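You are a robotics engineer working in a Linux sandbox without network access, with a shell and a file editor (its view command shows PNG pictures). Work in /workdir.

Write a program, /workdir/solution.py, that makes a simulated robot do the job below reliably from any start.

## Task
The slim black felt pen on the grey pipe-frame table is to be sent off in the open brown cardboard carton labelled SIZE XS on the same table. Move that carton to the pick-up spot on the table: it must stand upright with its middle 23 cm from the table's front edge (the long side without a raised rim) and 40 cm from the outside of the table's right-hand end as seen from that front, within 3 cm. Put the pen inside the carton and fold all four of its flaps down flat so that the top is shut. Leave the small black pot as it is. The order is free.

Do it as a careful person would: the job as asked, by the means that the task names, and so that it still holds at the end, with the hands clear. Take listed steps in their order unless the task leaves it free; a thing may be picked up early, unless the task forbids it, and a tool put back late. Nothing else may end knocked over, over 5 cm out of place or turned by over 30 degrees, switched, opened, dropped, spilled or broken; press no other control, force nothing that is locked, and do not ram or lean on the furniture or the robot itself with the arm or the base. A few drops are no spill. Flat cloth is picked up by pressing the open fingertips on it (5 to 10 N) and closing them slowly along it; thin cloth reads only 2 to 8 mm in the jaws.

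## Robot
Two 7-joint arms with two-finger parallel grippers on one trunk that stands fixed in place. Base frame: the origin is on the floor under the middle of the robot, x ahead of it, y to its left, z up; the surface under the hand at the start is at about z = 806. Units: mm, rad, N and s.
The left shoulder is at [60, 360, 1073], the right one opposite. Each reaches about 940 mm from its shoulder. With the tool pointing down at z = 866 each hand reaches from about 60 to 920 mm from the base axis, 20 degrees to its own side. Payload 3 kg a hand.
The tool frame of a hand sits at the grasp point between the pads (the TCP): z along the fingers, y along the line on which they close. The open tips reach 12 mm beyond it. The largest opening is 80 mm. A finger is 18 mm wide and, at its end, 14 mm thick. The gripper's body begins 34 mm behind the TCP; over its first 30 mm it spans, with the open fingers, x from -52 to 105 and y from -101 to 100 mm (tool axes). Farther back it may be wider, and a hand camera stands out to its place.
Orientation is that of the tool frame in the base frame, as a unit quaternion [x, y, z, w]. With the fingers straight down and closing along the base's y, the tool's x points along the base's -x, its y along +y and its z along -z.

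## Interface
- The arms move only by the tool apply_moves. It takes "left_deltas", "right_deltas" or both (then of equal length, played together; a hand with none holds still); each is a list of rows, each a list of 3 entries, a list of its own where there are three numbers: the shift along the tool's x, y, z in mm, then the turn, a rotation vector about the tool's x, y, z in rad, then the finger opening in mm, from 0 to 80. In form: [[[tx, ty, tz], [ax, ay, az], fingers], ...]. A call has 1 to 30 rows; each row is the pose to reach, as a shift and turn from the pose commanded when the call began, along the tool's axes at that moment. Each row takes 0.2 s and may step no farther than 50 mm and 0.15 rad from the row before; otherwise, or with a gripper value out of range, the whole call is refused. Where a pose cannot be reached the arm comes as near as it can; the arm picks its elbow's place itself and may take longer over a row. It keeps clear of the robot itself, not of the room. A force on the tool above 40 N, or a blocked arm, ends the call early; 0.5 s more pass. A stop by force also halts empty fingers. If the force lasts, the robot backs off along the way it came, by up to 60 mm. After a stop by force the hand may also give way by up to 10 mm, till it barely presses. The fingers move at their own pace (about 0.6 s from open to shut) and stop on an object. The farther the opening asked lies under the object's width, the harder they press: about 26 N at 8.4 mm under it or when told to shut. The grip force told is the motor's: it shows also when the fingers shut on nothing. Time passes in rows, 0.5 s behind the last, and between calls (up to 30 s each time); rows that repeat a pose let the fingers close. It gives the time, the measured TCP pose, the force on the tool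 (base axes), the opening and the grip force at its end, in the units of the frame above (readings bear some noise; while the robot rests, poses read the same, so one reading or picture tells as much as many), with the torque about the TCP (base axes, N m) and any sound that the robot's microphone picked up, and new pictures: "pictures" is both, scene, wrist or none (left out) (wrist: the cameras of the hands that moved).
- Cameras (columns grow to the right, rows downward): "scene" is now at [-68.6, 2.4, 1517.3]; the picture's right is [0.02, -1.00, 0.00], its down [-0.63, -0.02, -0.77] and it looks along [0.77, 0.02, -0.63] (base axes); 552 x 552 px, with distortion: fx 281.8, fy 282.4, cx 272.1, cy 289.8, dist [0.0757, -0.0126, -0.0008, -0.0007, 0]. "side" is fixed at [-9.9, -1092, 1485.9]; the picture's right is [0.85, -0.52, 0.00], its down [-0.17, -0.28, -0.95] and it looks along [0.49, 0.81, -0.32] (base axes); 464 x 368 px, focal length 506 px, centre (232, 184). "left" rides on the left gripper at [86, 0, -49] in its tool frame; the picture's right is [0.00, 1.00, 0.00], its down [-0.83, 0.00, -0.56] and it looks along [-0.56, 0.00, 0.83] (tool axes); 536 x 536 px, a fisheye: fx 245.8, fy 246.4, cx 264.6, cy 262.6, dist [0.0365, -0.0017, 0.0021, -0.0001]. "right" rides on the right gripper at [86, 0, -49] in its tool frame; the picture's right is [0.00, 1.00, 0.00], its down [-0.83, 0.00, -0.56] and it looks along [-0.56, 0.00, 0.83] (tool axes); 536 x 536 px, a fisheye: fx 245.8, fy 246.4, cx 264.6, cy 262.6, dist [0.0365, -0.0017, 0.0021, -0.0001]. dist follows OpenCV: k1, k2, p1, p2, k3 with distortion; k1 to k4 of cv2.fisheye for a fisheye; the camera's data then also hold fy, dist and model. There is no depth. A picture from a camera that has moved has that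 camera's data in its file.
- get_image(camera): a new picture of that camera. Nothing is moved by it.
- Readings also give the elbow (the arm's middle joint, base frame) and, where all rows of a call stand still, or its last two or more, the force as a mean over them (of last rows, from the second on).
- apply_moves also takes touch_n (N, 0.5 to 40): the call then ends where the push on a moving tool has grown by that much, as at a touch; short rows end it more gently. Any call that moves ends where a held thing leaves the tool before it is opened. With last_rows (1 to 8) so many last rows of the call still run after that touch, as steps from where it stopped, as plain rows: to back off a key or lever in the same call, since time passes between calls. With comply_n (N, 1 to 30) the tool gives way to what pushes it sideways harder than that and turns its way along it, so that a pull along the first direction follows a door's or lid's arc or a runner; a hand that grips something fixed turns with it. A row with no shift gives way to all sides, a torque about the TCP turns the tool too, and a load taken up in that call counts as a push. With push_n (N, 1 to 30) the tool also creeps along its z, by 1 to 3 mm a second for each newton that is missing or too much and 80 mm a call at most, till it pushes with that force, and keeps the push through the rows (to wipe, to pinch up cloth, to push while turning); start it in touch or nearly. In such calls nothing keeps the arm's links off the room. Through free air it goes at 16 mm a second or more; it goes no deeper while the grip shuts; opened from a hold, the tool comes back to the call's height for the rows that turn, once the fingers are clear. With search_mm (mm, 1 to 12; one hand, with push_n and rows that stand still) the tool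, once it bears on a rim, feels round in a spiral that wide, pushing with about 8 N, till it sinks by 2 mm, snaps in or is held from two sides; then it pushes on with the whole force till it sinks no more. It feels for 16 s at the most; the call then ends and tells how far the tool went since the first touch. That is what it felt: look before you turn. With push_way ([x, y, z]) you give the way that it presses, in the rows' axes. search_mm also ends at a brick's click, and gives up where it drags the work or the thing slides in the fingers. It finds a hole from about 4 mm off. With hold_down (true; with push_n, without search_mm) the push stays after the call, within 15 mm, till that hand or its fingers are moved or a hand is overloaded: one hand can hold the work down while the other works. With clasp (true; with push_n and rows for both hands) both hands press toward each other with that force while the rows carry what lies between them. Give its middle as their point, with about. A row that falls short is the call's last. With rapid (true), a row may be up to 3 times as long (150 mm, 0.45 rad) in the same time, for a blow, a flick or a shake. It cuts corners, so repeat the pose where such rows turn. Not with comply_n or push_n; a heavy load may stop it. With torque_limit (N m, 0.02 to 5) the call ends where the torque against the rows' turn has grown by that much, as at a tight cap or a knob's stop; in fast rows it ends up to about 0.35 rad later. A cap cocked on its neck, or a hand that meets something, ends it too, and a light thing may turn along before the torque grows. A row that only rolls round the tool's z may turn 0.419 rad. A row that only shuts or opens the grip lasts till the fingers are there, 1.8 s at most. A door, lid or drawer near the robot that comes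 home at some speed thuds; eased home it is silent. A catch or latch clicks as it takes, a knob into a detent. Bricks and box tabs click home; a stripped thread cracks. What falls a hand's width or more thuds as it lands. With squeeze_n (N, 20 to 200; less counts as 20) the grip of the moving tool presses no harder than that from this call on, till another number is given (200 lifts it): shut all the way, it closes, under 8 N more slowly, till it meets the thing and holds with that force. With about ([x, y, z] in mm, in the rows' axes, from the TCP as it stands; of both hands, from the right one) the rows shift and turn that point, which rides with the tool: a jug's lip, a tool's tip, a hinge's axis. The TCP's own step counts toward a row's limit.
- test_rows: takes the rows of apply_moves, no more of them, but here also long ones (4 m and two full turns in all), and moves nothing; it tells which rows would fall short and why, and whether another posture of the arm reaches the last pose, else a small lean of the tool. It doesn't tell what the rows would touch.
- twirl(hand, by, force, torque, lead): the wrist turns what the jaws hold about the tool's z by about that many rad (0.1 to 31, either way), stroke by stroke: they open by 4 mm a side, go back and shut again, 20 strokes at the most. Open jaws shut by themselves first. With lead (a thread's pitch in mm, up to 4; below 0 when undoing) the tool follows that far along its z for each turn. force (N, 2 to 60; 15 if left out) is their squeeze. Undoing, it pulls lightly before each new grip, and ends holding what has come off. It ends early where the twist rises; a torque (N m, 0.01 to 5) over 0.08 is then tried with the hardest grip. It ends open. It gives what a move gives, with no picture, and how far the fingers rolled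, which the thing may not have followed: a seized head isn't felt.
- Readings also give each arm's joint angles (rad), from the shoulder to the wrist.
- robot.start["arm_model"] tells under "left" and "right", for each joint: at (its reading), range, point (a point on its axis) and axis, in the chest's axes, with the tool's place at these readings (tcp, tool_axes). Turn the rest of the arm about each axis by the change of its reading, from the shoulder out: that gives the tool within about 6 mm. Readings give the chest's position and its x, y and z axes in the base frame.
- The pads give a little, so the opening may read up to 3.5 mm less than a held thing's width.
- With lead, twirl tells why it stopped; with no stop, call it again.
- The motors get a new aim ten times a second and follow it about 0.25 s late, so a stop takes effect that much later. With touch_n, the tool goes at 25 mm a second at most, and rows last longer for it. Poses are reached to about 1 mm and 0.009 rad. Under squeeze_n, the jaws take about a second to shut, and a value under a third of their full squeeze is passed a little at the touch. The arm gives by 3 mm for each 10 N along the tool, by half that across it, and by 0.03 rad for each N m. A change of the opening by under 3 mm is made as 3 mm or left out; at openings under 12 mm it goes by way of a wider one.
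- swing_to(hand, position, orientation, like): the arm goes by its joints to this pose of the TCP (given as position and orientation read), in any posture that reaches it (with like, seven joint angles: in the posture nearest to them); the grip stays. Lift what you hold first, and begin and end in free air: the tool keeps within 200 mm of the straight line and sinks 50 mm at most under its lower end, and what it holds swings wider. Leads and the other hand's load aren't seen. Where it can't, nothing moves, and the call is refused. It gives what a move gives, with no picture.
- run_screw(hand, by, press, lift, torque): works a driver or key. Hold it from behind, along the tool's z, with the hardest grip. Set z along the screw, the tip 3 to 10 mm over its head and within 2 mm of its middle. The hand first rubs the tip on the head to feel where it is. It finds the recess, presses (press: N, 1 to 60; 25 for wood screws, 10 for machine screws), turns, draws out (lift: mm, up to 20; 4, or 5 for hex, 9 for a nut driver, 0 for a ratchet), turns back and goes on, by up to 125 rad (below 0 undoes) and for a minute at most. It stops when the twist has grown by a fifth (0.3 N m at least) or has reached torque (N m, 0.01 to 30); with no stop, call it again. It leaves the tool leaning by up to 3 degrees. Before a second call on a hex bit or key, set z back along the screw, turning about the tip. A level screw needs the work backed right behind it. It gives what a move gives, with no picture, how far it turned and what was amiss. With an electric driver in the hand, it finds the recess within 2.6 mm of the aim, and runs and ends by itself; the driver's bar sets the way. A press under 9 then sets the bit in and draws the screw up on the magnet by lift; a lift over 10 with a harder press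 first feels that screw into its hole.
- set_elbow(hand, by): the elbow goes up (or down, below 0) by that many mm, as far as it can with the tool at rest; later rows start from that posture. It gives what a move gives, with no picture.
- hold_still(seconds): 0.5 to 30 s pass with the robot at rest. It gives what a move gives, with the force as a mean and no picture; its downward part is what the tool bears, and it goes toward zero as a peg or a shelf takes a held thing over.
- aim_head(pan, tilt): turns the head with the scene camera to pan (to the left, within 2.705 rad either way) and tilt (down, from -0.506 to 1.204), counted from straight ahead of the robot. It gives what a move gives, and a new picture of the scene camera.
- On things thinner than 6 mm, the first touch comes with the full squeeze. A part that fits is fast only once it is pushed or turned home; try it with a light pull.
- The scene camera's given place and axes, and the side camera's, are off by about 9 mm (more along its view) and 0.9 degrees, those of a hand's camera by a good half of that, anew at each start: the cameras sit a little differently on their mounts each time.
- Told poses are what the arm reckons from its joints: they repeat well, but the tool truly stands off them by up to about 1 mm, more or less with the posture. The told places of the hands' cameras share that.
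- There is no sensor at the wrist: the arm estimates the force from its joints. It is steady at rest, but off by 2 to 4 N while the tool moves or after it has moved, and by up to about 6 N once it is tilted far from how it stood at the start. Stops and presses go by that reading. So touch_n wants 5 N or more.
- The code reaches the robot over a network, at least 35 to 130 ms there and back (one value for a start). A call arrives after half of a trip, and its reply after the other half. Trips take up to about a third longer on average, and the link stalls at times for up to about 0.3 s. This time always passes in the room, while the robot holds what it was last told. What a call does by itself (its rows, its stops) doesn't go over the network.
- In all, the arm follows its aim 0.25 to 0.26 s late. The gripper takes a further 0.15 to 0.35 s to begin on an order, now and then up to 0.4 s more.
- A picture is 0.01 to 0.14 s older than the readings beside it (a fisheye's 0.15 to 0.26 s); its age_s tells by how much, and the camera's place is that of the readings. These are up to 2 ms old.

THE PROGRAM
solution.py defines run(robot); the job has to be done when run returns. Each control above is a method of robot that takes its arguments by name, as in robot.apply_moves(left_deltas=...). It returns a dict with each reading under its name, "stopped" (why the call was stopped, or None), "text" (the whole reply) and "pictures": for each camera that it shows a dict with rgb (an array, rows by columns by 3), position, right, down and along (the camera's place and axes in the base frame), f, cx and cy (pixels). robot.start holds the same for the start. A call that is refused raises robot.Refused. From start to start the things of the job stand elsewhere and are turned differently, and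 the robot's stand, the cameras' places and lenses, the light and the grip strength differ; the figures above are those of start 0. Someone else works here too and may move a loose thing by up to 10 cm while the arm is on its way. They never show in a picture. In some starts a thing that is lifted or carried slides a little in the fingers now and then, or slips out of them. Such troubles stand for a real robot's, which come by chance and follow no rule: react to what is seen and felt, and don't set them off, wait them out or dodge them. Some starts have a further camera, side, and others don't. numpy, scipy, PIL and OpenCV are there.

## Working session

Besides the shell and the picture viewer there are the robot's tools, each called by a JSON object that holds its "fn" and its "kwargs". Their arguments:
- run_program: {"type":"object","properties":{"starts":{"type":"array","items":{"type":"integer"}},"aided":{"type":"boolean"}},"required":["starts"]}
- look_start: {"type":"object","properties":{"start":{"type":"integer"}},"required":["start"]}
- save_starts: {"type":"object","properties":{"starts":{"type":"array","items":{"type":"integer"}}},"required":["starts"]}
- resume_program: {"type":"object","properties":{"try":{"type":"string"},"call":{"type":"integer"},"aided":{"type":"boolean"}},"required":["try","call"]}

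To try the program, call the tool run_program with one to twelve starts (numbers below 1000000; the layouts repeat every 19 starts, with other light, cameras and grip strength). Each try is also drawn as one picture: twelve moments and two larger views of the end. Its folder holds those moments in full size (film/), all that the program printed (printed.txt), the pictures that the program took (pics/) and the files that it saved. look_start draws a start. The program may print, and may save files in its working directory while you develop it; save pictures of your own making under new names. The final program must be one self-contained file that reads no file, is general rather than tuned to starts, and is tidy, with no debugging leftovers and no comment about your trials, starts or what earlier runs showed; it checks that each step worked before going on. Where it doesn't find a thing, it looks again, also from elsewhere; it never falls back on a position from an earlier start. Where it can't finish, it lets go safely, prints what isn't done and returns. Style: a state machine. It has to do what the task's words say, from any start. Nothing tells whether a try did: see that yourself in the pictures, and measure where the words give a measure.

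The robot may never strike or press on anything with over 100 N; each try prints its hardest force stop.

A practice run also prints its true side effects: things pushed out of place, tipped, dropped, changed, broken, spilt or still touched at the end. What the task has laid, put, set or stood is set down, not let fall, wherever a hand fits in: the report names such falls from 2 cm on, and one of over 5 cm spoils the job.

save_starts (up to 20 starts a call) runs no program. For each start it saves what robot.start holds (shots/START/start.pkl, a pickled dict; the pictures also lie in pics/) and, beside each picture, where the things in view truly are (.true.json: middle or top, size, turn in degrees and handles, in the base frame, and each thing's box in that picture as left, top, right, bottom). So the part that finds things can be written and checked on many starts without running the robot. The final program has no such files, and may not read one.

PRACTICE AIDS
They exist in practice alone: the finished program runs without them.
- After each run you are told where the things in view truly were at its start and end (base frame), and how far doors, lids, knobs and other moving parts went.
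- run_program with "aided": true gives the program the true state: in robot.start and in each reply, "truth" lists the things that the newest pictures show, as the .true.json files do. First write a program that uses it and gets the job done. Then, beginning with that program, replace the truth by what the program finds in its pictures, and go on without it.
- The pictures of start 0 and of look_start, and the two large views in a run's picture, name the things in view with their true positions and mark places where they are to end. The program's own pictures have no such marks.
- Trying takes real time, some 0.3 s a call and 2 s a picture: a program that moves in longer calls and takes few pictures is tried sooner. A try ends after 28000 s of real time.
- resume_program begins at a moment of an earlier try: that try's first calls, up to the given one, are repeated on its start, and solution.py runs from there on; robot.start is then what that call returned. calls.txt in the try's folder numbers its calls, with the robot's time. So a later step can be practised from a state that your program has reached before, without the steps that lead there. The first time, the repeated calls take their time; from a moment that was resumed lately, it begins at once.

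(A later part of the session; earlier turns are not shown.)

View /workdir/v/sc0.png

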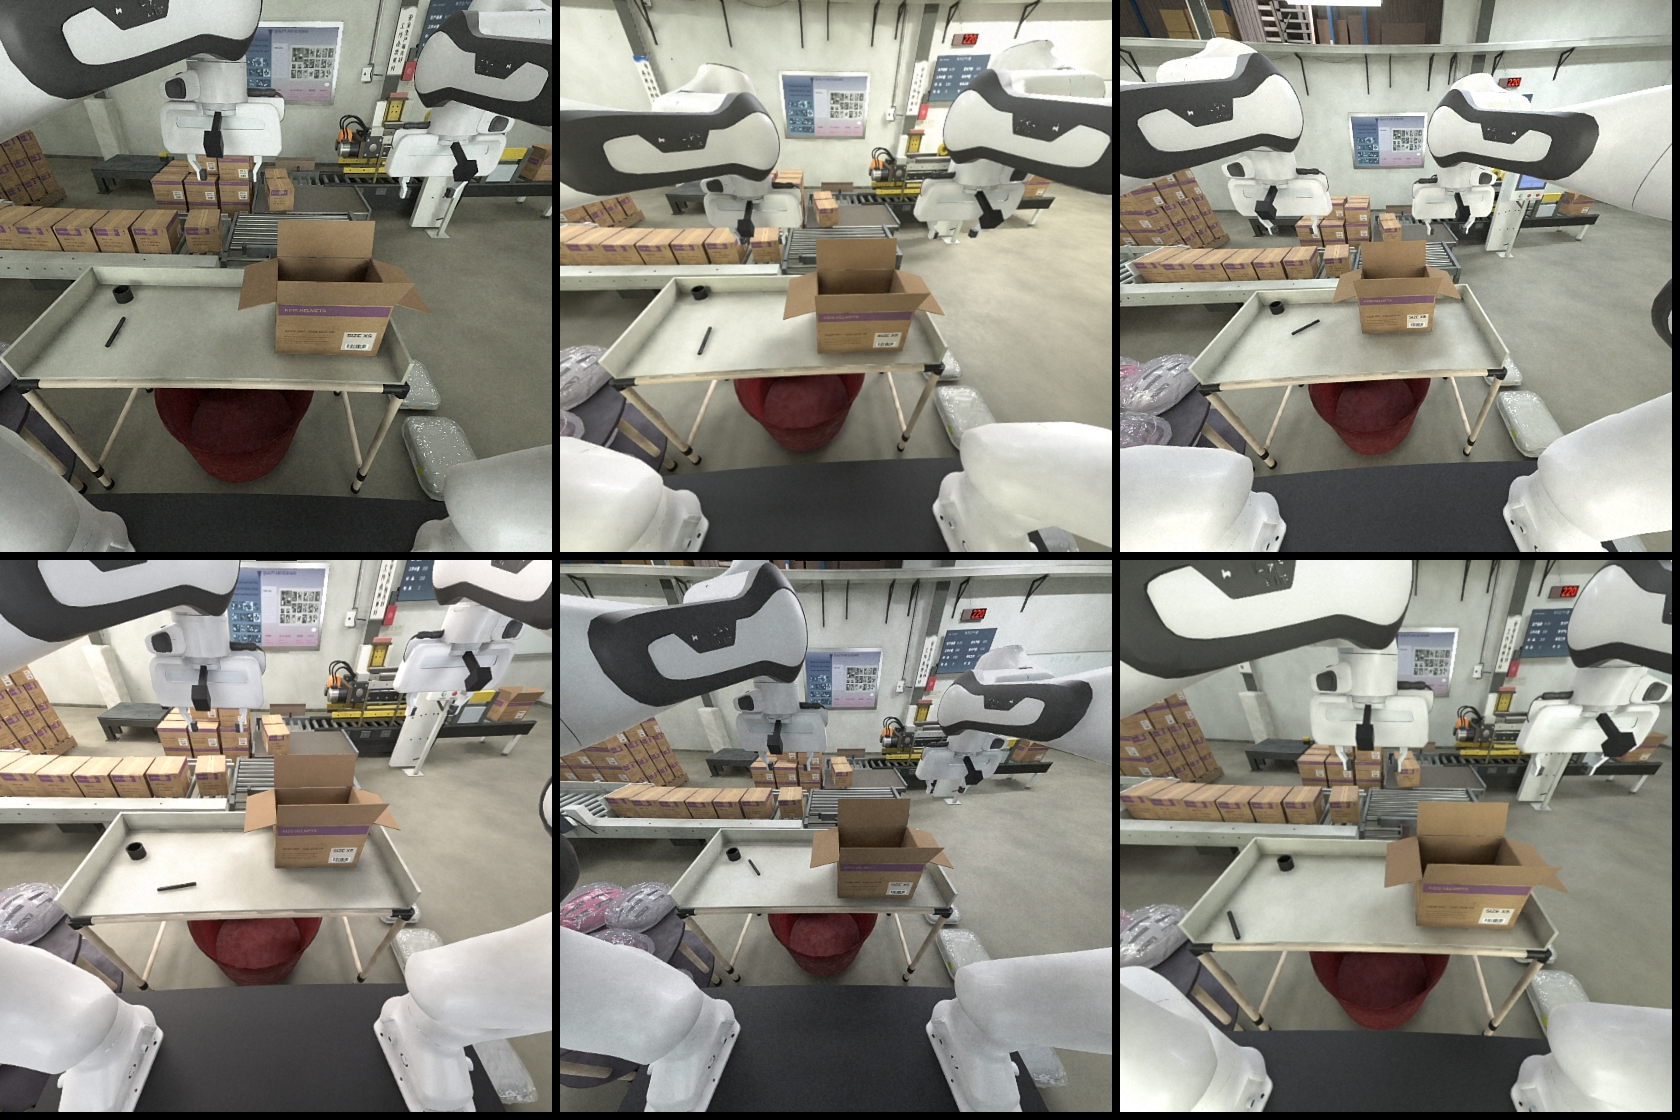

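View /workdir/v/sc1.png

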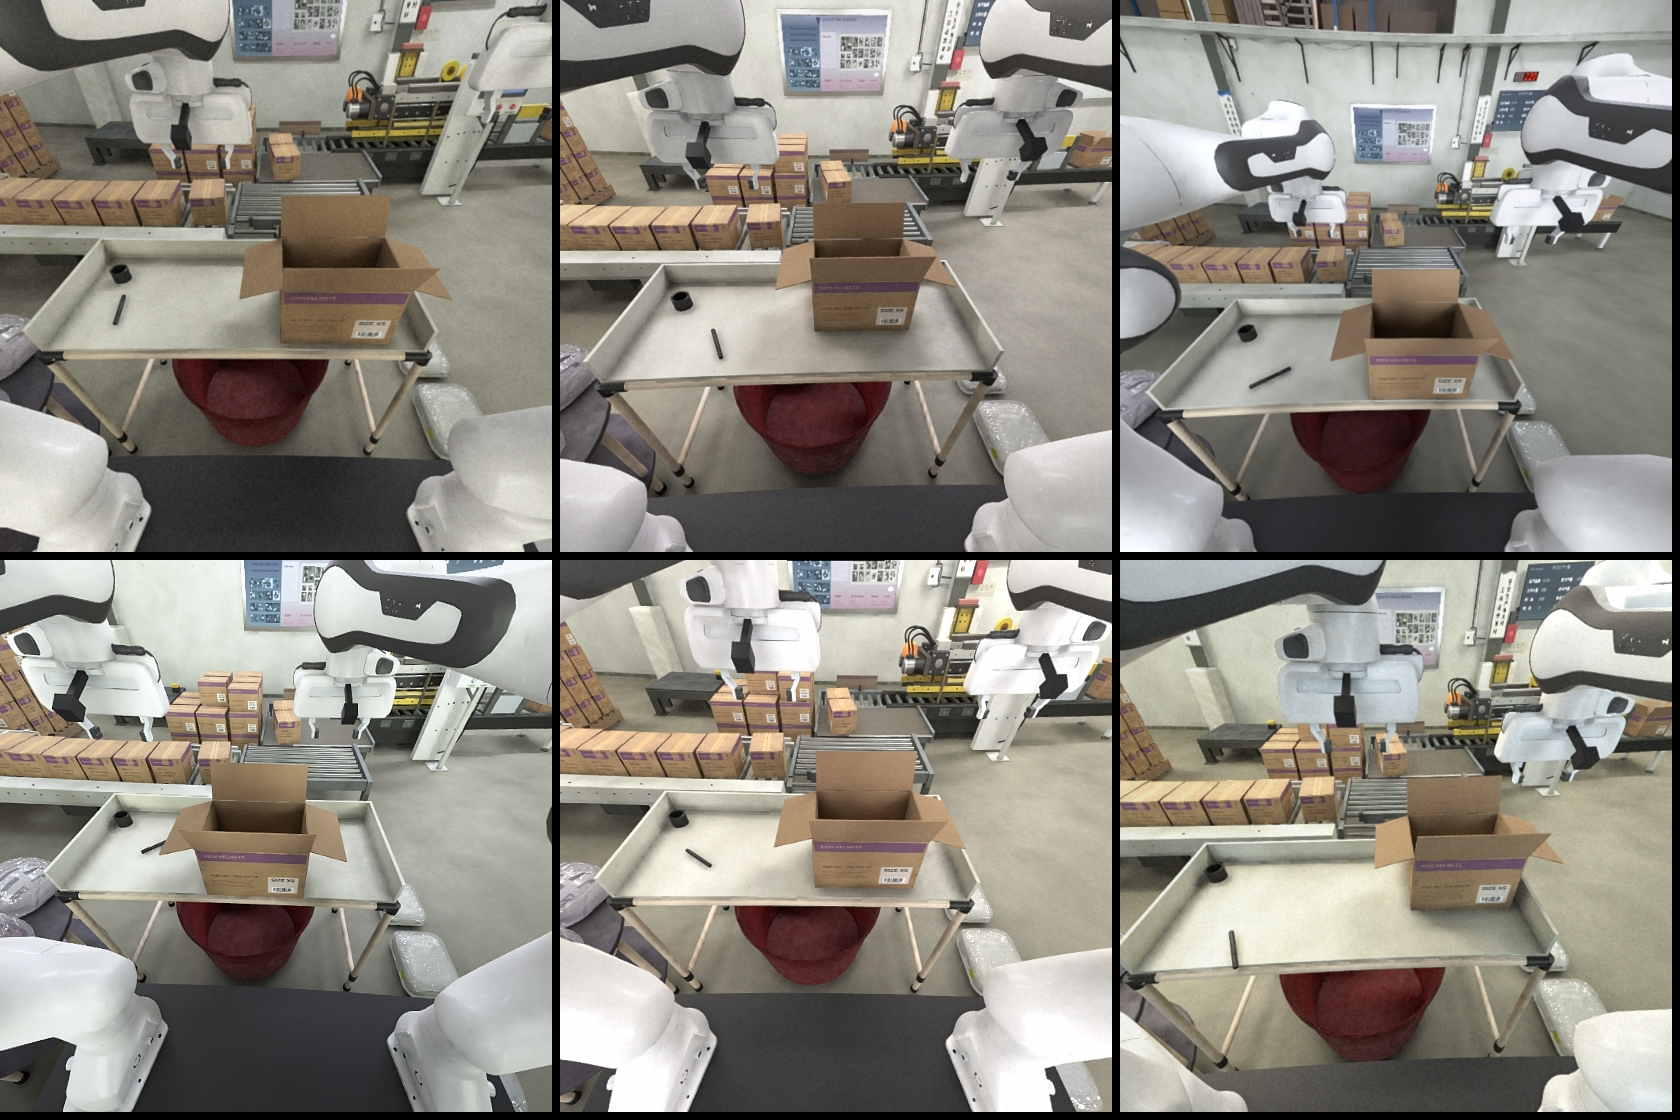

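View /workdir/v/sc2.png

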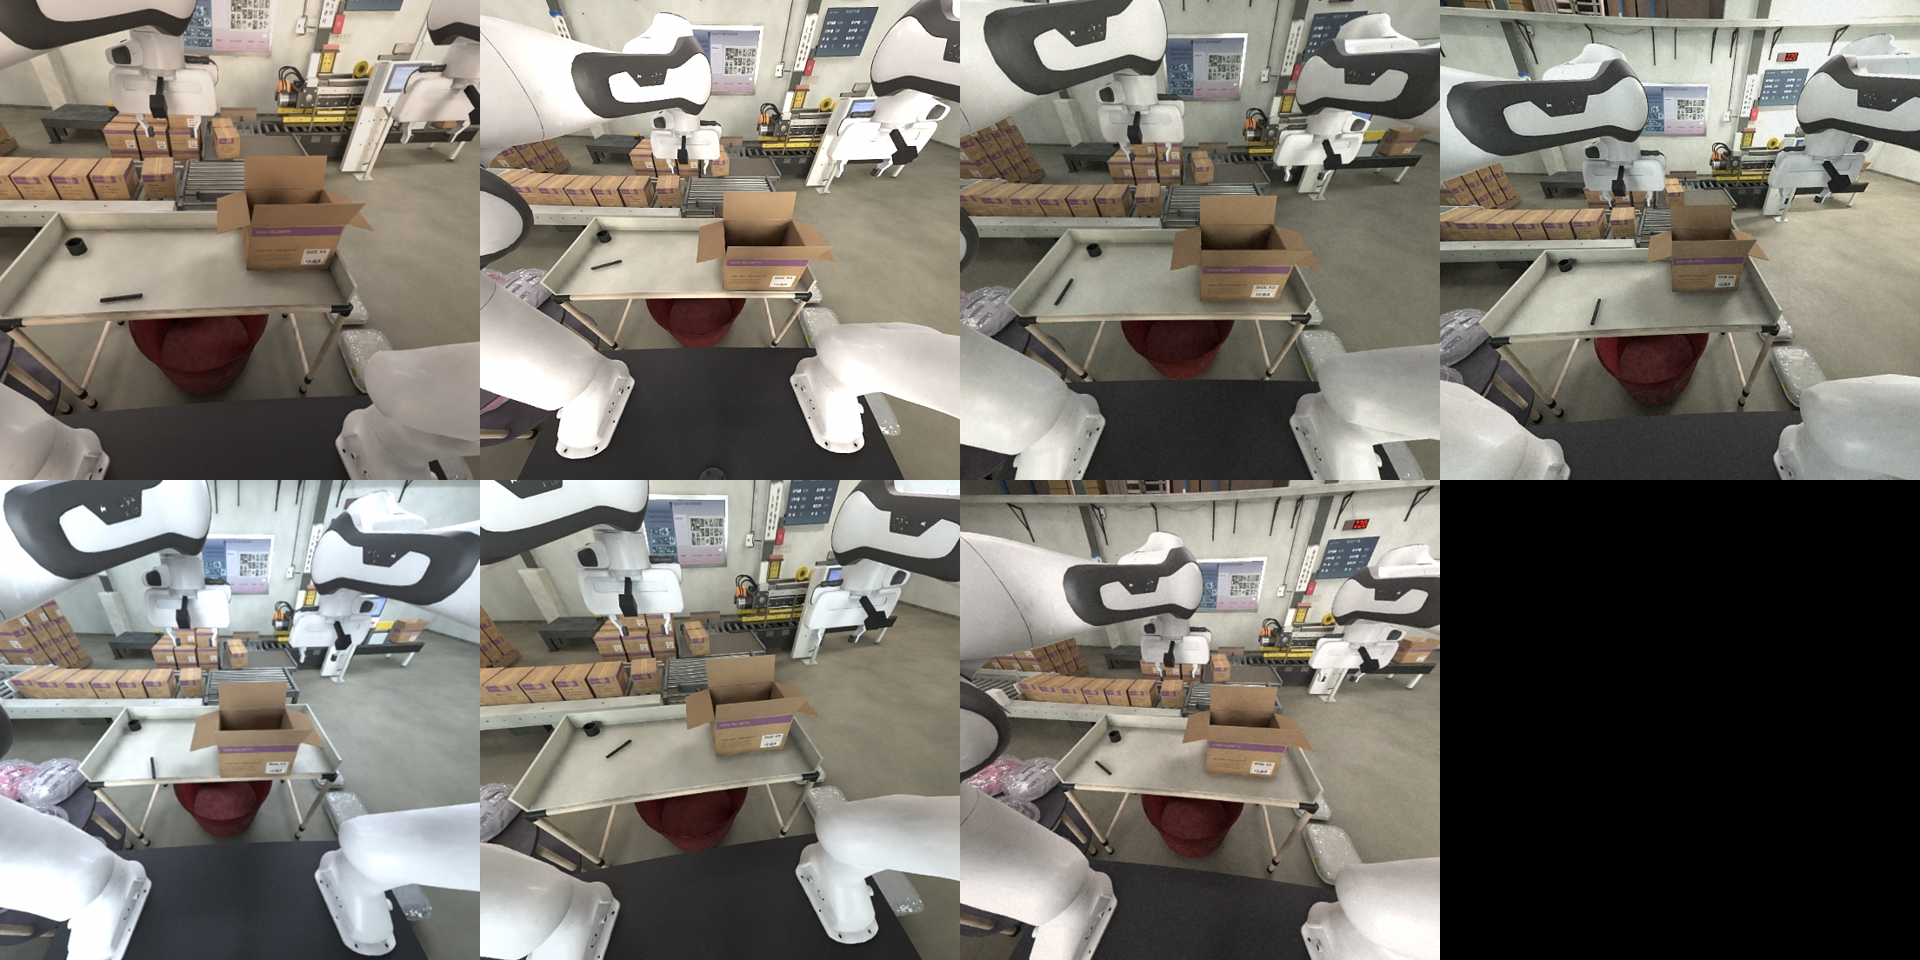

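```bash
cd /workdir; python3 -c "
from PIL import Image
W=Image.new('RGB',(1800,1400))
a=Image.open('shots/0/pics/000_side.png').crop((100,120,420,368)).resize((900,700),Image.BICUBIC); W.paste(a,(0,0))
a=Image.open('shots/6/pics/000_scene.png').crop((220,180,470,375)).resize((900,700),Image.BICUBIC); W.paste(a,(900,0))
a=Image.open('shots/0/pics/000_left.png').crop((0,100,330,360)).resize((900,700),Image.BICUBIC); W.paste(a,(0,700))
a=Image.open('shots/6/pics/000_right.png').crop((190,90,536,360)).resize((900,700),Image.BICUBIC); W.paste(a,(900,700))
W.save('v/z.png')
"
```

```text
(no output)
```

View /workdir/v/z.png

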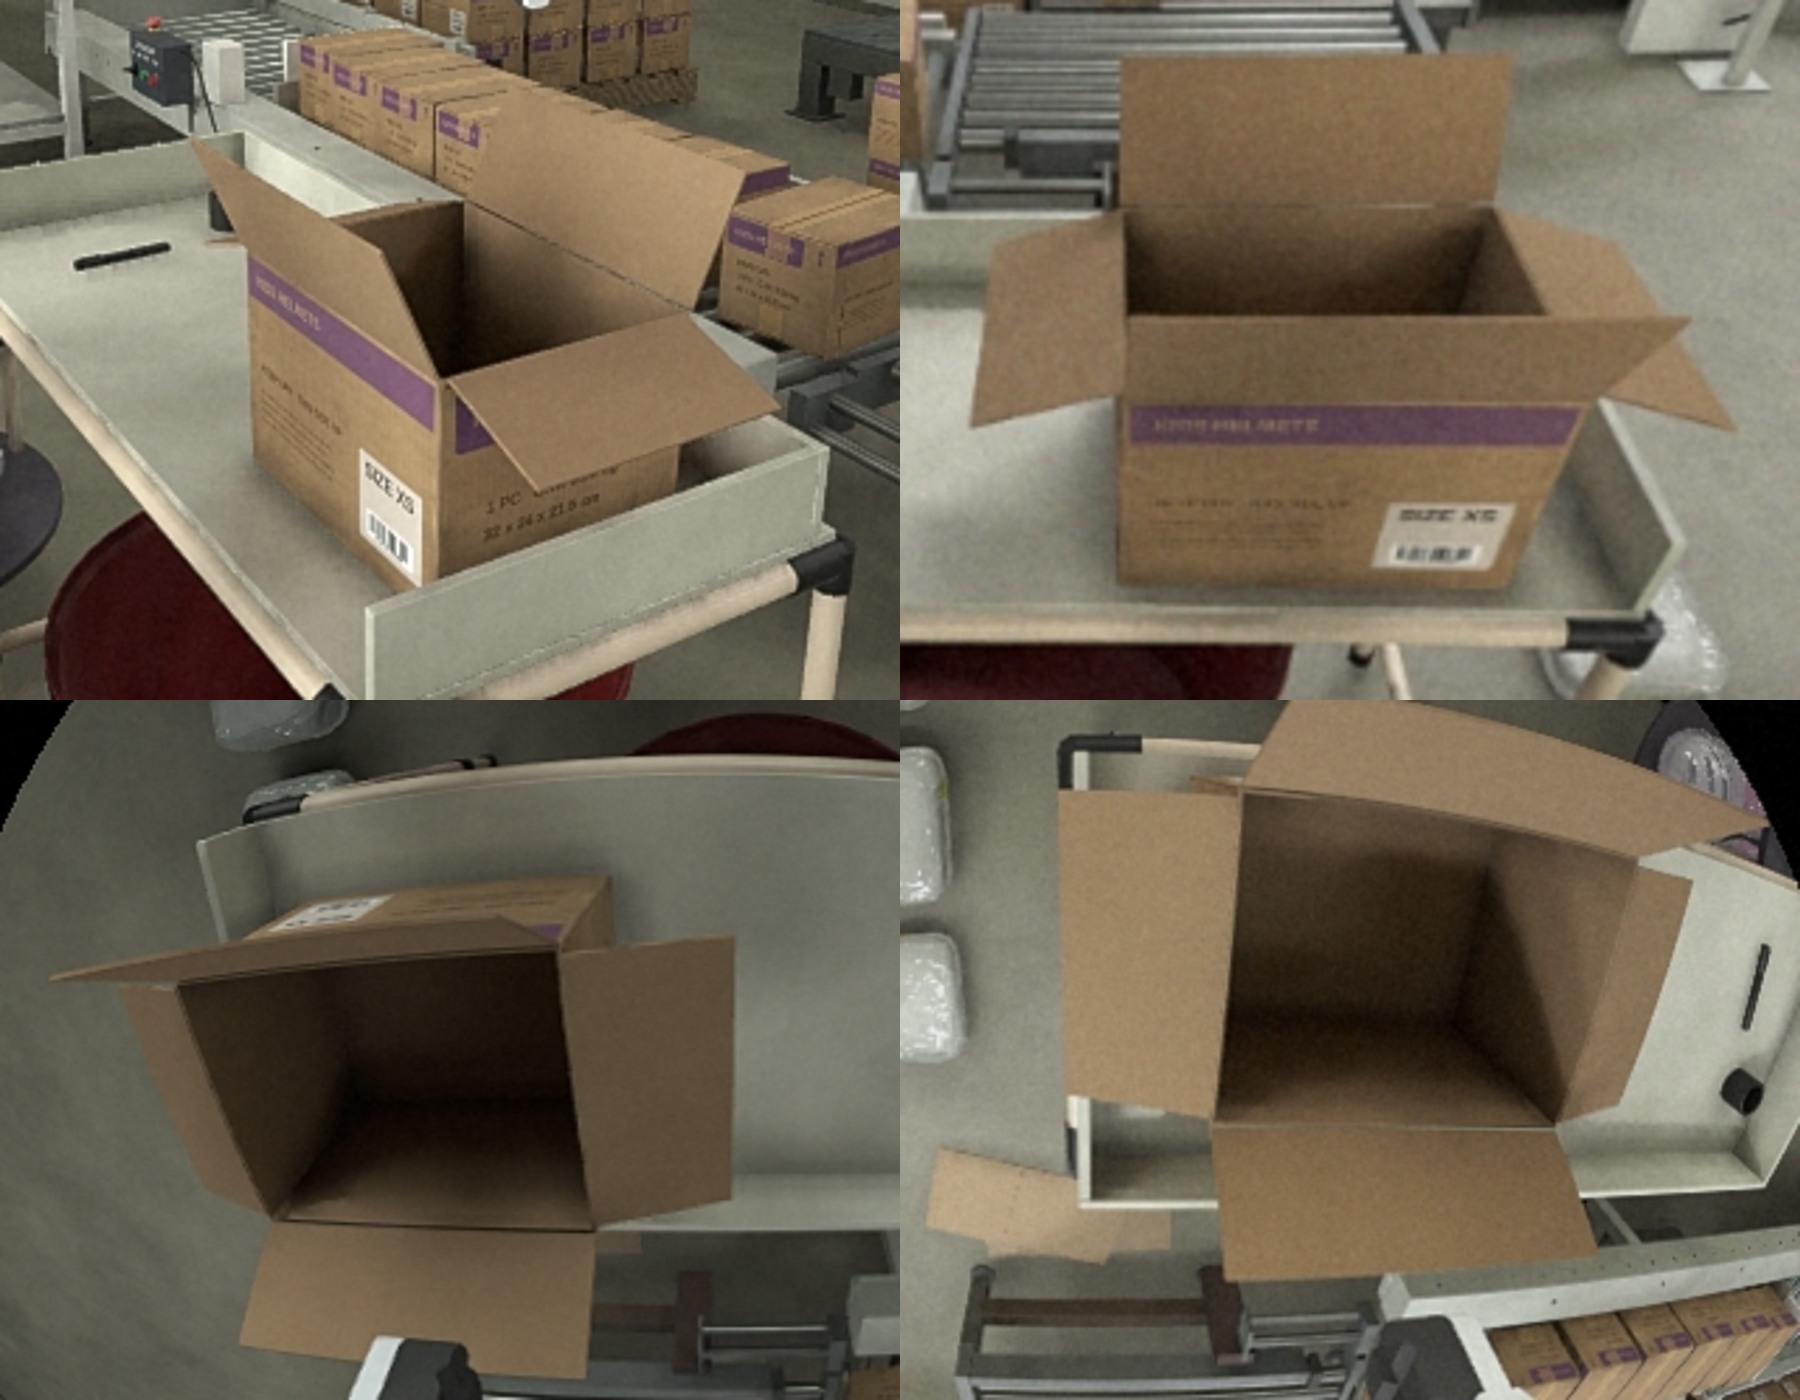

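{"fn": "look_start", "kwargs": {"start": 9}}

```text
clock: 0.0
left_position: [407.7, 312.4, 1326.2]
left_orientation: [-0.002, 1.0, 0.001, 0.0]
left_force: [0.0, 0.0, 0.0]
left_moment: [0.0, 0.0, 0.0]
left_width: 79.9
left_gripper_force: 0.2
left_joint angles: [0.154, -0.567, -0.01, 1.96, -0.007, 1.749, 0.147]
left_elbow: [-39.0, 376.1, 1383.9]
right_position: [534.2, -112.5, 1292.7]
right_orientation: [0.0, 1.0, 0.0, 0.0]
right_force: [0.0, 0.0, 0.0]
right_moment: [0.0, 0.0, 0.0]
right_width: 79.9
right_gripper_force: 0.2
right_joint angles: [0.384, -0.042, 0.094, 1.546, 0.003, 1.637, 0.478]
right_elbow: [121.1, -327.2, 1392.0]
chest position: [-0.1, 0.0, 1073.0]
chest axes: [[1.0, -0.0002, 0.0], [0.0002, 1.0, 0.0], [0.0, 0.0, 1.0]]
head pan, tilt: [0.065, 0.754]
pictures: runs/002_start9/pics/000_scene.png, runs/002_start9/pics/000_right.png, runs/002_start9/pics/000_left.png, runs/002_start9/pics/000_side.png
```

View /workdir/runs/002_start9/pics/000_scene.png

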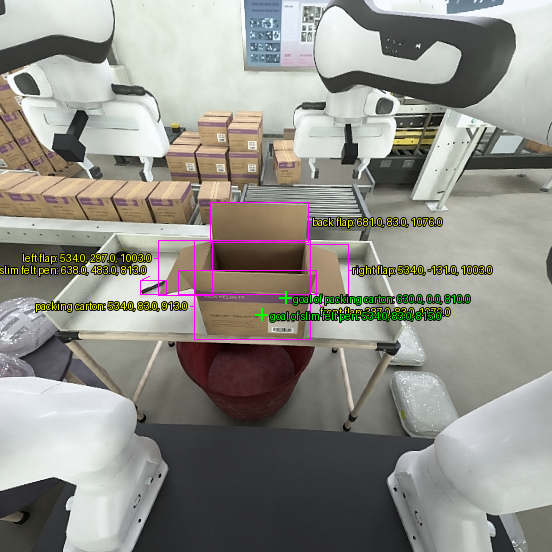

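View /workdir/runs/002_start9/pics/000_left.png

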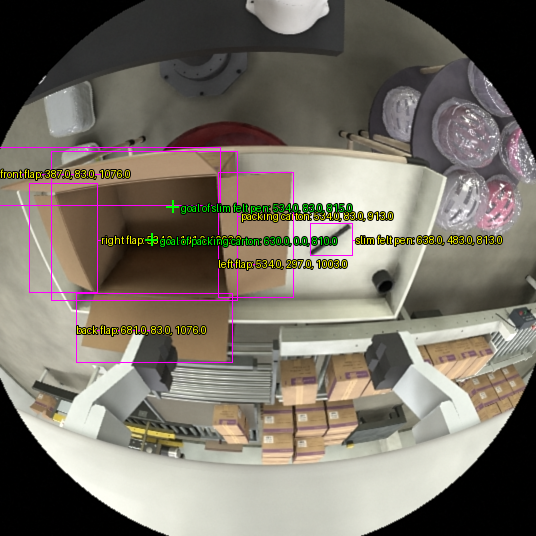

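```bash
cd /workdir; cat > cam.py <<'E'
import numpy as np, cv2, pickle, json, glob
def project(c,P):
    P=np.asarray(P,float); d=P-np.asarray(c['position'])
    x=d@np.asarray(c['right']); y=d@np.asarray(c['down']); z=d@np.asarray(c['along'])
    fy=c.get('fy',c['f']); k=c.get('dist',[0]*5)
    if c.get('model')=='fisheye':
        r=np.hypot(x,y)+1e-9; t=np.arctan2(r,z); t2=t*t
        s=t*(1+t2*(k[0]+t2*(k[1]+t2*(k[2]+t2*k[3]))))/r
        u,v=x*s,y*s
    else:
        z=np.maximum(z,1e-3); a,b=x/z,y/z; r2=np.minimum(a*a+b*b,4)
        g=1+r2*(k[0]+r2*(k[1]+r2*k[4]))
        u=a*g+2*k[2]*a*b+k[3]*(r2+2*a*a); v=b*g+k[2]*(r2+2*b*b)+2*k[3]*a*b
    return np.stack([c['f']*u+c['cx'],fy*v+c['cy']],-1)
def ortho(c,z,x0=250,x1=1000,y0=-550,y1=850,res=2):
    xs=np.arange(x1,x0,-res); ys=np.arange(y1,y0,-res)
    Y,X=np.meshgrid(ys,xs); uv=project(c,np.stack([X,Y,np.full(X.shape,z)],-1)).astype(np.float32)
    return cv2.remap(c['rgb'],uv[...,0],uv[...,1],cv2.INTER_LINEAR)
def load(s): return pickle.load(open(f'shots/{s}/start.pkl','rb'))
def truth(s):
    T={}
    for f in glob.glob(f'shots/{s}/pics/*.true.json'):
        for t in json.load(open(f))['things']: T[t['name']]=t
    return T
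E
python3 -c "
from cam import *
from PIL import Image
rows=[]
for s in [0,3,5,8]:
    d=load(s); r=[]
    for c in ['scene','left','right']:
        o=ortho(d['pictures'][c],806,res=2.2).copy()
        for x in range(300,1000,100):
            for y in range(-500,850,100): cv2.circle(o,(int((850-y)/2.2),int((1000-x)/2.2)),2 if (x,y)!=(400,-400) else 4,(255,0,0),-1)
        r.append(o)
    rows.append(np.hstack(r))
Image.fromarray(np.vstack(rows)).save('v/o.png')
"
```

```text
(no output)
```

View /workdir/v/o.png

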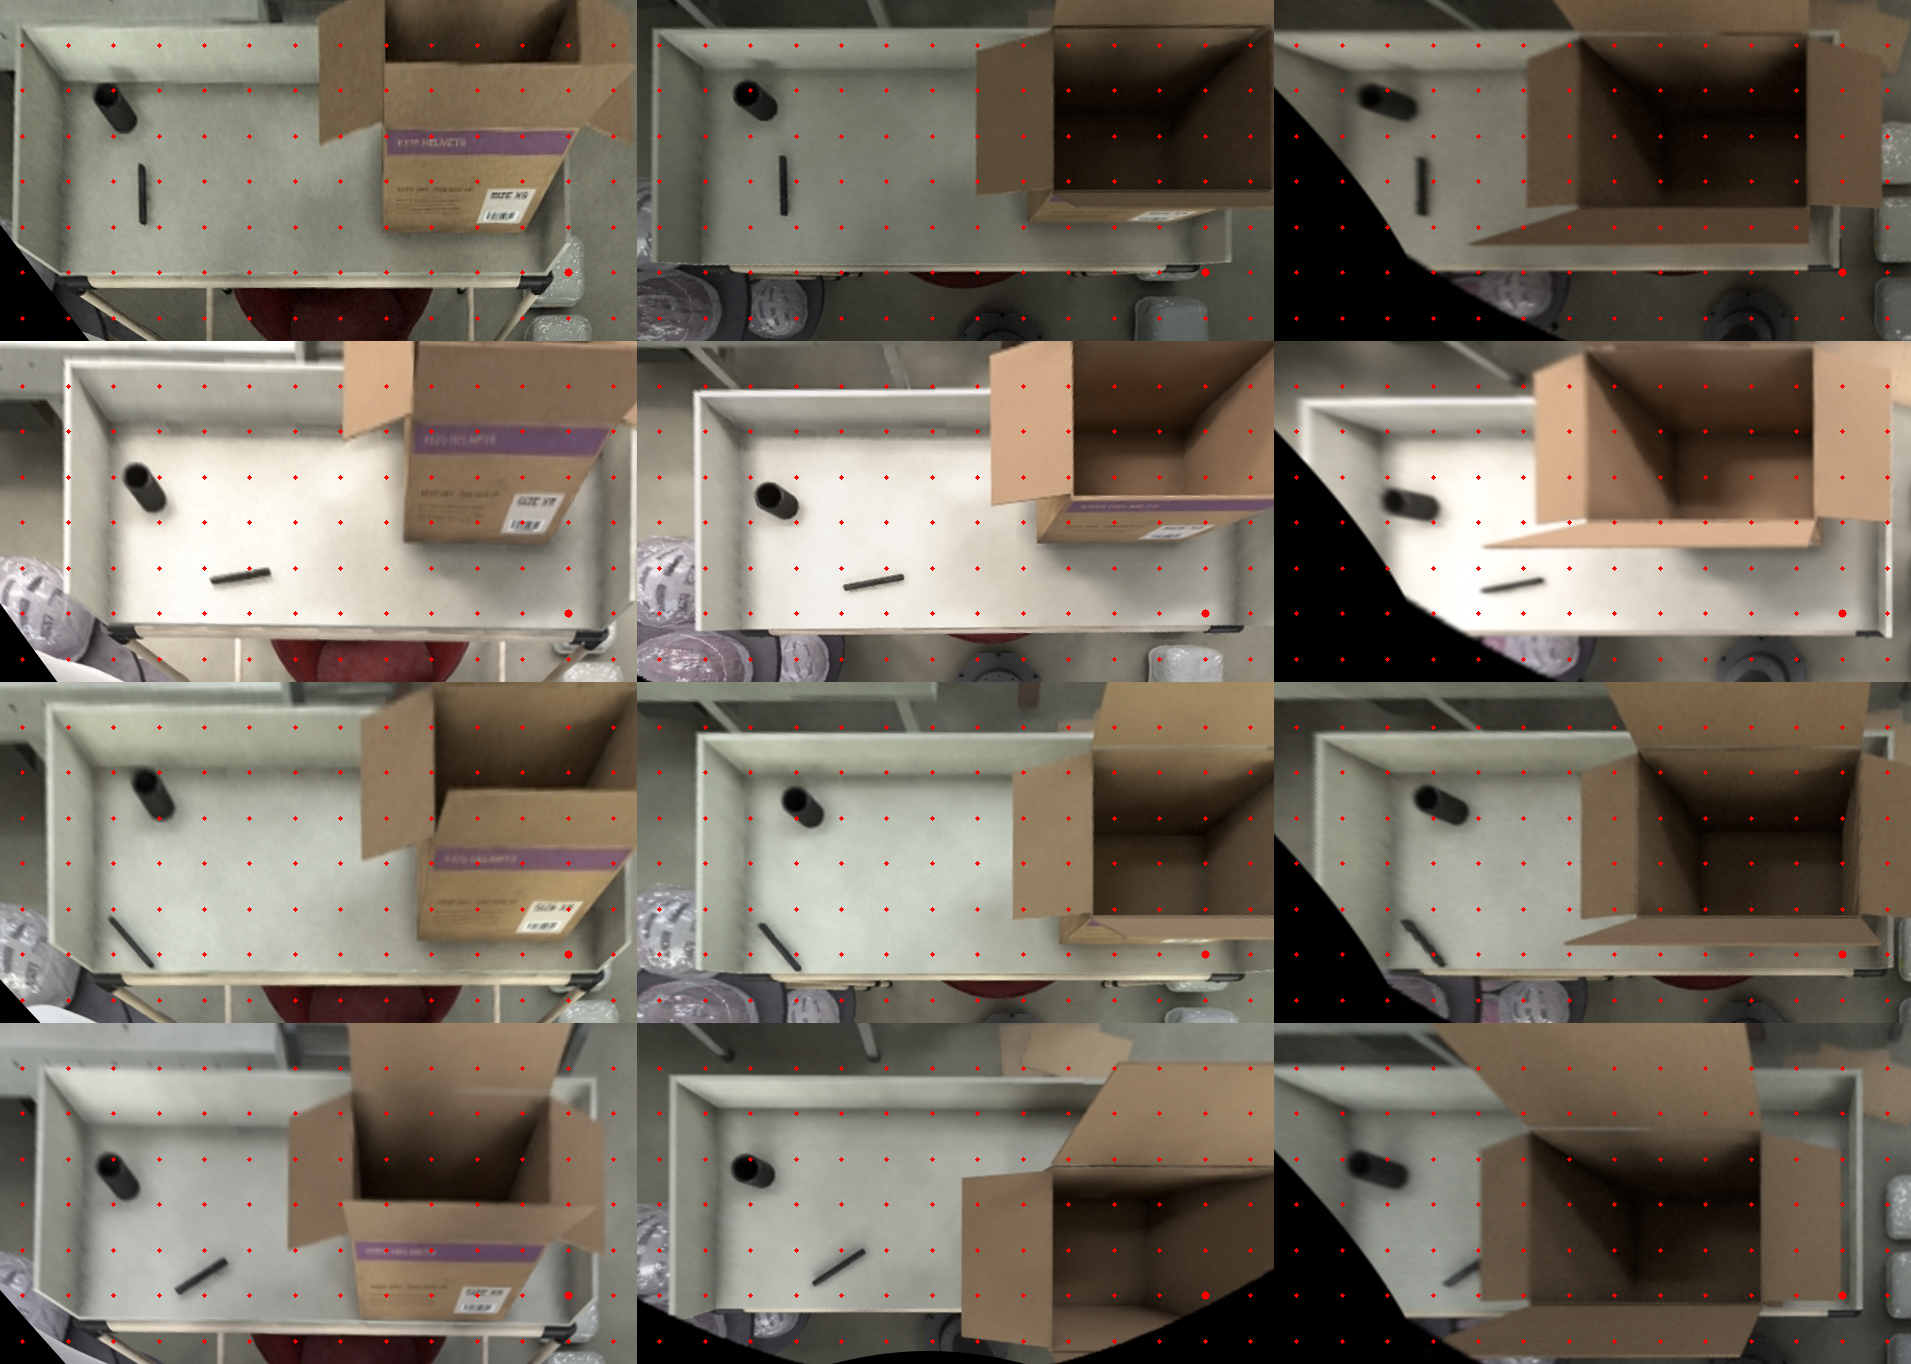

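{"fn": "look_start", "kwargs": {"start": 5}}

```text
clock: 0.0
left_position: [407.9, 50.4, 1361.5]
left_orientation: [0.0, 1.0, 0.0, 0.0]
left_force: [0.0, 0.0, 0.0]
left_moment: [0.0, 0.0, 0.0]
left_width: 80.0
left_gripper_force: 0.0
left_joint angles: [0.565, -0.187, 0.136, 1.52, 0.026, 1.806, 0.705]
left_elbow: [73.0, 339.1, 1399.0]
right_position: [437.4, -328.2, 1344.3]
right_orientation: [0.0, 1.0, 0.0, 0.0]
right_force: [0.0, 0.0, 0.0]
right_moment: [0.0, 0.0, 0.0]
right_width: 80.0
right_gripper_force: 0.0
right_joint angles: [-0.023, -0.468, 0.072, 1.831, 0.033, 1.777, 0.049]
right_elbow: [-9.0, -352.9, 1392.0]
chest position: [-0.1, -0.1, 1073.0]
chest axes: [[1.0, -0.0002, 0.0], [0.0002, 1.0, 0.0], [0.0, 0.0, 1.0]]
head pan, tilt: [0.028, 0.656]
pictures: runs/003_start5/pics/000_scene.png, runs/003_start5/pics/000_right.png, runs/003_start5/pics/000_left.png, runs/003_start5/pics/000_side.png
```

View /workdir/runs/003_start5/pics/000_side.png

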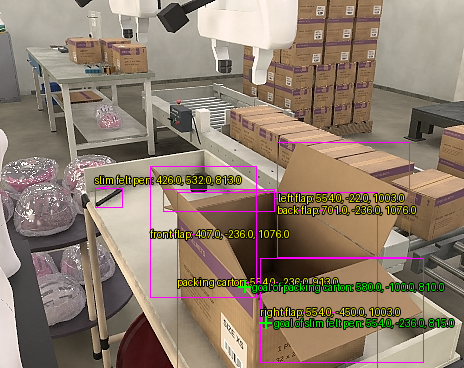

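```bash
cd /workdir; mkdir -p exp; cat > exp/lib.py <<'E'
import numpy as np, cv2, pickle
from scipy.spatial.transform import Rotation as Rot
np.set_printoptions(precision=1,suppress=True,linewidth=200)
DOWN=np.diag([-1.,1,-1])
def rot(axis,deg): return Rot.from_euler(axis,deg,degrees=True).as_matrix()
class Bot:
    def __init__(s,robot):
        s.r=robot; s.last=robot.start; s.grip={h:robot.start[h+'_width'] for h in('left','right')}
        s.grip={h:float(min(80,max(0,round(v)))) for h,v in s.grip.items()}
        s.T={}; s.note(robot.start)
    def note(s,rep):
        s.last=rep
        tr=rep.get('truth')
        if tr:
            for t in (tr['things'] if isinstance(tr,dict) else tr): s.T[t['name']]=t
        return rep
    def pose(s,h): return np.array(s.last[h+'_position'],float),Rot.from_quat(s.last[h+'_orientation']).as_matrix()
    def dense(s,plans,step,turn):
        n=len(next(iter(plans.values()))); cur={h:s.pose(h) for h in plans}; out={h:[] for h in plans}
        for i in range(n):
            k=1
            for h in plans:
                p,R=plans[h][i][:2]
                k=max(k,int(np.ceil(np.linalg.norm(p-cur[h][0])/step)),int(np.ceil(Rot.from_matrix(cur[h][1].T@R).magnitude()/turn)))
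            for h in plans:
                p,R=plans[h][i][:2]; p=np.array(p,float)
                if len(plans[h][i])>2: s.grip[h]=float(plans[h][i][2])
                p0,R0=cur[h]; w=Rot.from_matrix(R0.T@R).as_rotvec()
                for j in range(1,k+1): out[h].append((p0+(p-p0)*j/k,R0@Rot.from_rotvec(w*j/k).as_matrix(),s.grip[h]))
                cur[h]=(p,R)
        return out
    def rows(s,base,poses):
        p0,R0=base
        return [[(R0.T@(p-p0)).tolist(),Rot.from_matrix(R0.T@R).as_rotvec().tolist(),g] for p,R,g in poses]
    def go(s,step=40,turn=0.12,pictures=None,opts={},**plans):
        d=s.dense(plans,step,turn); n=len(next(iter(d.values())))
        for i in range(0,n,30):
            kw={h+'_deltas':s.rows(s.pose(h),d[h][i:i+30]) for h in d}
            if pictures and i+30>=n: kw['pictures']=pictures
            rep=s.note(s.r.apply_moves(**kw,**opts))
            if rep['stopped']: print('STOP',rep['stopped']); break
        for h in d:
            e=s.pose(h)[0]-d[h][-1][0]; a=Rot.from_matrix(s.pose(h)[1].T@d[h][-1][1]).magnitude()
            print(f"  t={rep['clock']:.1f}",h,s.pose(h)[0],'err',e,round(a,3),'F',rep[h+'_force'],'w',rep[h+'_width'],'q',rep[h+'_joint angles'])
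        return rep
    def state(s,tag='',cam='scene'):
        if cam:
            rep=s.r.get_image(camera=cam); 
            tr=rep.get('truth')
            if tr:
                for t in (tr['things'] if isinstance(tr,dict) else tr): s.T[t['name']]=t
        c=s.T['packing carton']
        print('##',tag,c['centre'],c['yaw'],c['tilt'],{k[:-5]:v['now'] for k,v in s.T.items() if 'flap' in k},s.T.get('slim felt pen',{}).get('centre'))
E
cat > exp/e1.py <<'E'
def run(robot):
    b=Bot(robot); print(type(robot.start['truth']), [a for a in dir(robot) if not a.startswith('_')])
    b.state('start',None)
    c=np.array(b.T['packing carton']['centre'])
    def side(sg,ang,r,tilt):
        a=np.radians(ang)
        tip=np.array([c[0],c[1]+sg*(158-r*np.cos(a)),1020+r*np.sin(a)])
        R=rot('x',-sg*tilt)@rot('z',-sg*90)@DOWN
        return tip-12*R[:,2],R
    sg=1;h='left'
    p,R=side(sg,210,160,60)
    b.go(left=[(p+[0,0,200],R,30),(p,R)],pictures='both')
    b.go(left=[side(sg,215,95,60)],step=20);b.state('under')
    b.go(left=[side(sg,a,95,60) for a in range(205,160,-10)],step=20);b.state('165')
    b.go(left=[side(sg,a,95,60-(165-a)*0.5) for a in range(155,90,-10)],step=20);b.state('95')
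    b.go(left=[side(sg,a,95,max(0,60-(165-a)*0.5)) for a in range(85,0,-10)],step=20,pictures='both');b.state('5')
    p,R=b.pose(h)
    b.go(left=[(p+[0,0,150],R)]);b.state('released')
    b.note(robot.hold_still(seconds=10));b.state('10 s')
    b.go(left=[side(sg,80,60,0)]+[side(sg,a,60,0) for a in range(60,-31,-10)],step=20);b.state('-30')
    p,R=b.pose(h)
    b.go(left=[(p+[0,0,150],R)]);b.state('released')
    b.note(robot.hold_still(seconds=10));b.state('10 s')
    print(b.last['text'])
E
cat exp/lib.py exp/e1.py > solution.py
```

```text
(no output)
```

{"fn": "run_program", "kwargs": {"starts": [10], "aided": true}}

```text
start 10: the program ran to its end; ended at 41 s after 19 calls; force stops 1, the hardest at 54 N; side effects: none; picture: runs/004_start10/film.png
truly, at the start (base frame, mm): packing carton middle [576.0, -100.0, 913.0], turned -90.0 degrees; pipe table top [630.0, -170.0, 806.0], turned -90.0 degrees; slim felt pen middle [577.0, 474.0, 813.0], turned -125.0 degrees; left flap middle [576.0, 114.0, 1003.0], turned to 198.1 degrees (shut 0.0, open 112.0); right flap middle [576.0, -314.0, 1003.0], turned to 198.1 degrees (shut 0.0, open 112.0); front flap middle [429.0, -100.0, 1076.0], turned to 114.0 degrees (shut 0.0, open 112.0); back flap middle [723.0, -100.0, 1076.0], turned to 114.0 degrees (shut 0.0, open 112.0)
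truly, at the end (base frame, mm): packing carton middle [577.0, -114.0, 913.0], turned -90.0 degrees; pipe table top [630.0, -170.0, 806.0], turned -90.0 degrees; slim felt pen middle [577.0, 474.0, 813.0], turned -125.0 degrees; left flap middle [577.0, -14.0, 1019.0], turned to -0.0 degrees (shut 0.0, open 112.0); right flap middle [578.0, -328.0, 1002.0], turned to 198.4 degrees (shut 0.0, open 112.0); front flap middle [430.0, -115.0, 1076.0], turned to 114.1 degrees (shut 0.0, open 112.0); back flap middle [724.0, -113.0, 1076.0], turned to 114.1 degrees (shut 0.0, open 112.0)
truly, parts that move: left flap turns from 0 (shut) to 112 (open) degrees: 198.1 at the start, -0 to 198.1 on the way, -0 at the end; right flap turns from 0 (shut) to 112 (open) degrees: 198.1 at the start, 198.1 to 198.4 on the way, 198.4 at the end; front flap turns from 0 (shut) to 112 (open) degrees: 114 at the start, 114 to 114.1 on the way, 114.1 at the end; back flap turns from 0 (shut) to 112 (open) degrees: 114 at the start, 114 to 114.1 on the way, 114.1 at the end
.5 q [0.841, 0.003, -0.433, 1.993, 0.475, 1.011, -1.389]
## 95 [577.0, -115.0, 913.0] -90.0 0 {'left': 97.1, 'right': 198.3, 'front': 114.1, 'back': 114.1} [577.0, 474.0, 813.0]
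  t=12.3 left [ 575.6  -36.5 1040.2] err [-0.4  0.1 -0.1] 0.006 F [-0.9, 1.2, 1.4] w 30.5 q [1.002, 0.361, -0.398, 1.693, 0.159, 1.121, -1.014]
## 5 [577.0, -115.0, 913.0] -90.0 0 {'left': 3.5, 'right': 198.3, 'front': 114.1, 'back': 114.1} [577.0, 474.0, 813.0]
  t=13.8 left [ 574.5  -37.2 1190.1] err [-1.1 -0.7 -0.1] 0.005 F [1.2, -0.6, -0.4] w 30.5 q [0.96, 0.321, -0.377, 1.358, 0.117, 1.489, -0.981]
## released [577.0, -115.0, 913.0] -90.0 0 {'left': 3.5, 'right': 198.3, 'front': 114.1, 'back': 114.1} [577.0, 474.0, 813.0]
## 10 s [577.0, -115.0, 913.0] -90.0 0 {'left': 3.5, 'right': 198.3, 'front': 114.1, 'back': 114.1} [577.0, 474.0, 813.0]
STOP stopped in row 18 (left hand): the force on the tool passed its limit at 54 N (the readings are from after the stop); the commanded pose is now the measured one
  t=28.7 left [ 578.4   -1.7 1033.9] err [ 2.4 -7.7 31.9] 0.012 F [0.0, 1.3, 4.1] w 30.5 q [0.967, 0.3, -0.398, 1.798, 0.141, 1.061, -1.052]
## -30 [577.0, -114.0, 913.0] -90.0 0 {'left': -0.0, 'right': 198.4, 'front': 114.1, 'back': 114.1} [577.0, 474.0, 813.0]
  t=30.2 left [ 577.    -2.1 1182.8] err [-1.4 -0.4 -1.1] 0.006 F [-0.5, -0.2, -0.3] w 30.5 q [0.937, 0.229, -0.379, 1.504, 0.093, 1.41, -1.018]
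## released [577.0, -114.0, 913.0] -90.0 0 {'left': -0.0, 'right': 198.4, 'front': 114.1, 'back': 114.1} [577.0, 474.0, 813.0]
## 10 s [577.0, -114.0, 913.0] -90.0 0 {'left': -0.0, 'right': 198.4, 'front': 114.1, 'back': 114.1} [577.0, 474.0, 813.0]
clock: 40.8
left_position: [577.0, -2.1, 1182.6]
left_orientation: [0.708, 0.706, -0.002, 0.007]
left_force: [0.9, -0.6, 1.2]
left_mean force: [0.88, -0.71, 1.12]
left_moment: [0.0, 0.05, 0.08]
left_width: 30.5
left_gripper_force: 0.1
left_joint angles: [0.937, 0.23, -0.379, 1.503, 0.094, 1.41, -1.018]
left_elbow: [171.1, 260.2, 1363.0]
right_position: [527.7, -350.0, 1317.0]
right_orientation: [0.0, 1.0, 0.0, -0.001]
right_force: [0.7, 0.4, 0.8]
right_mean force: [0.72, 0.42, 0.82]
right_moment: [-0.14, 0.04, -0.14]
right_width: 79.9
right_gripper_force: 0.0
right_joint angles: [0.059, -0.234, -0.031, 1.691, -0.007, 1.684, 0.028]
right_elbow: [67.1, -362.0, 1400.0]
chest position: [-0.1, -0.1, 1073.0]
chest axes: [[1.0, 0.0, 0.0], [0.0, 1.0, 0.0], [0.0, 0.0, 1.0]]
head pan, tilt: [0.03, 0.791]
stops so far: 1, the hardest at 54 N
```

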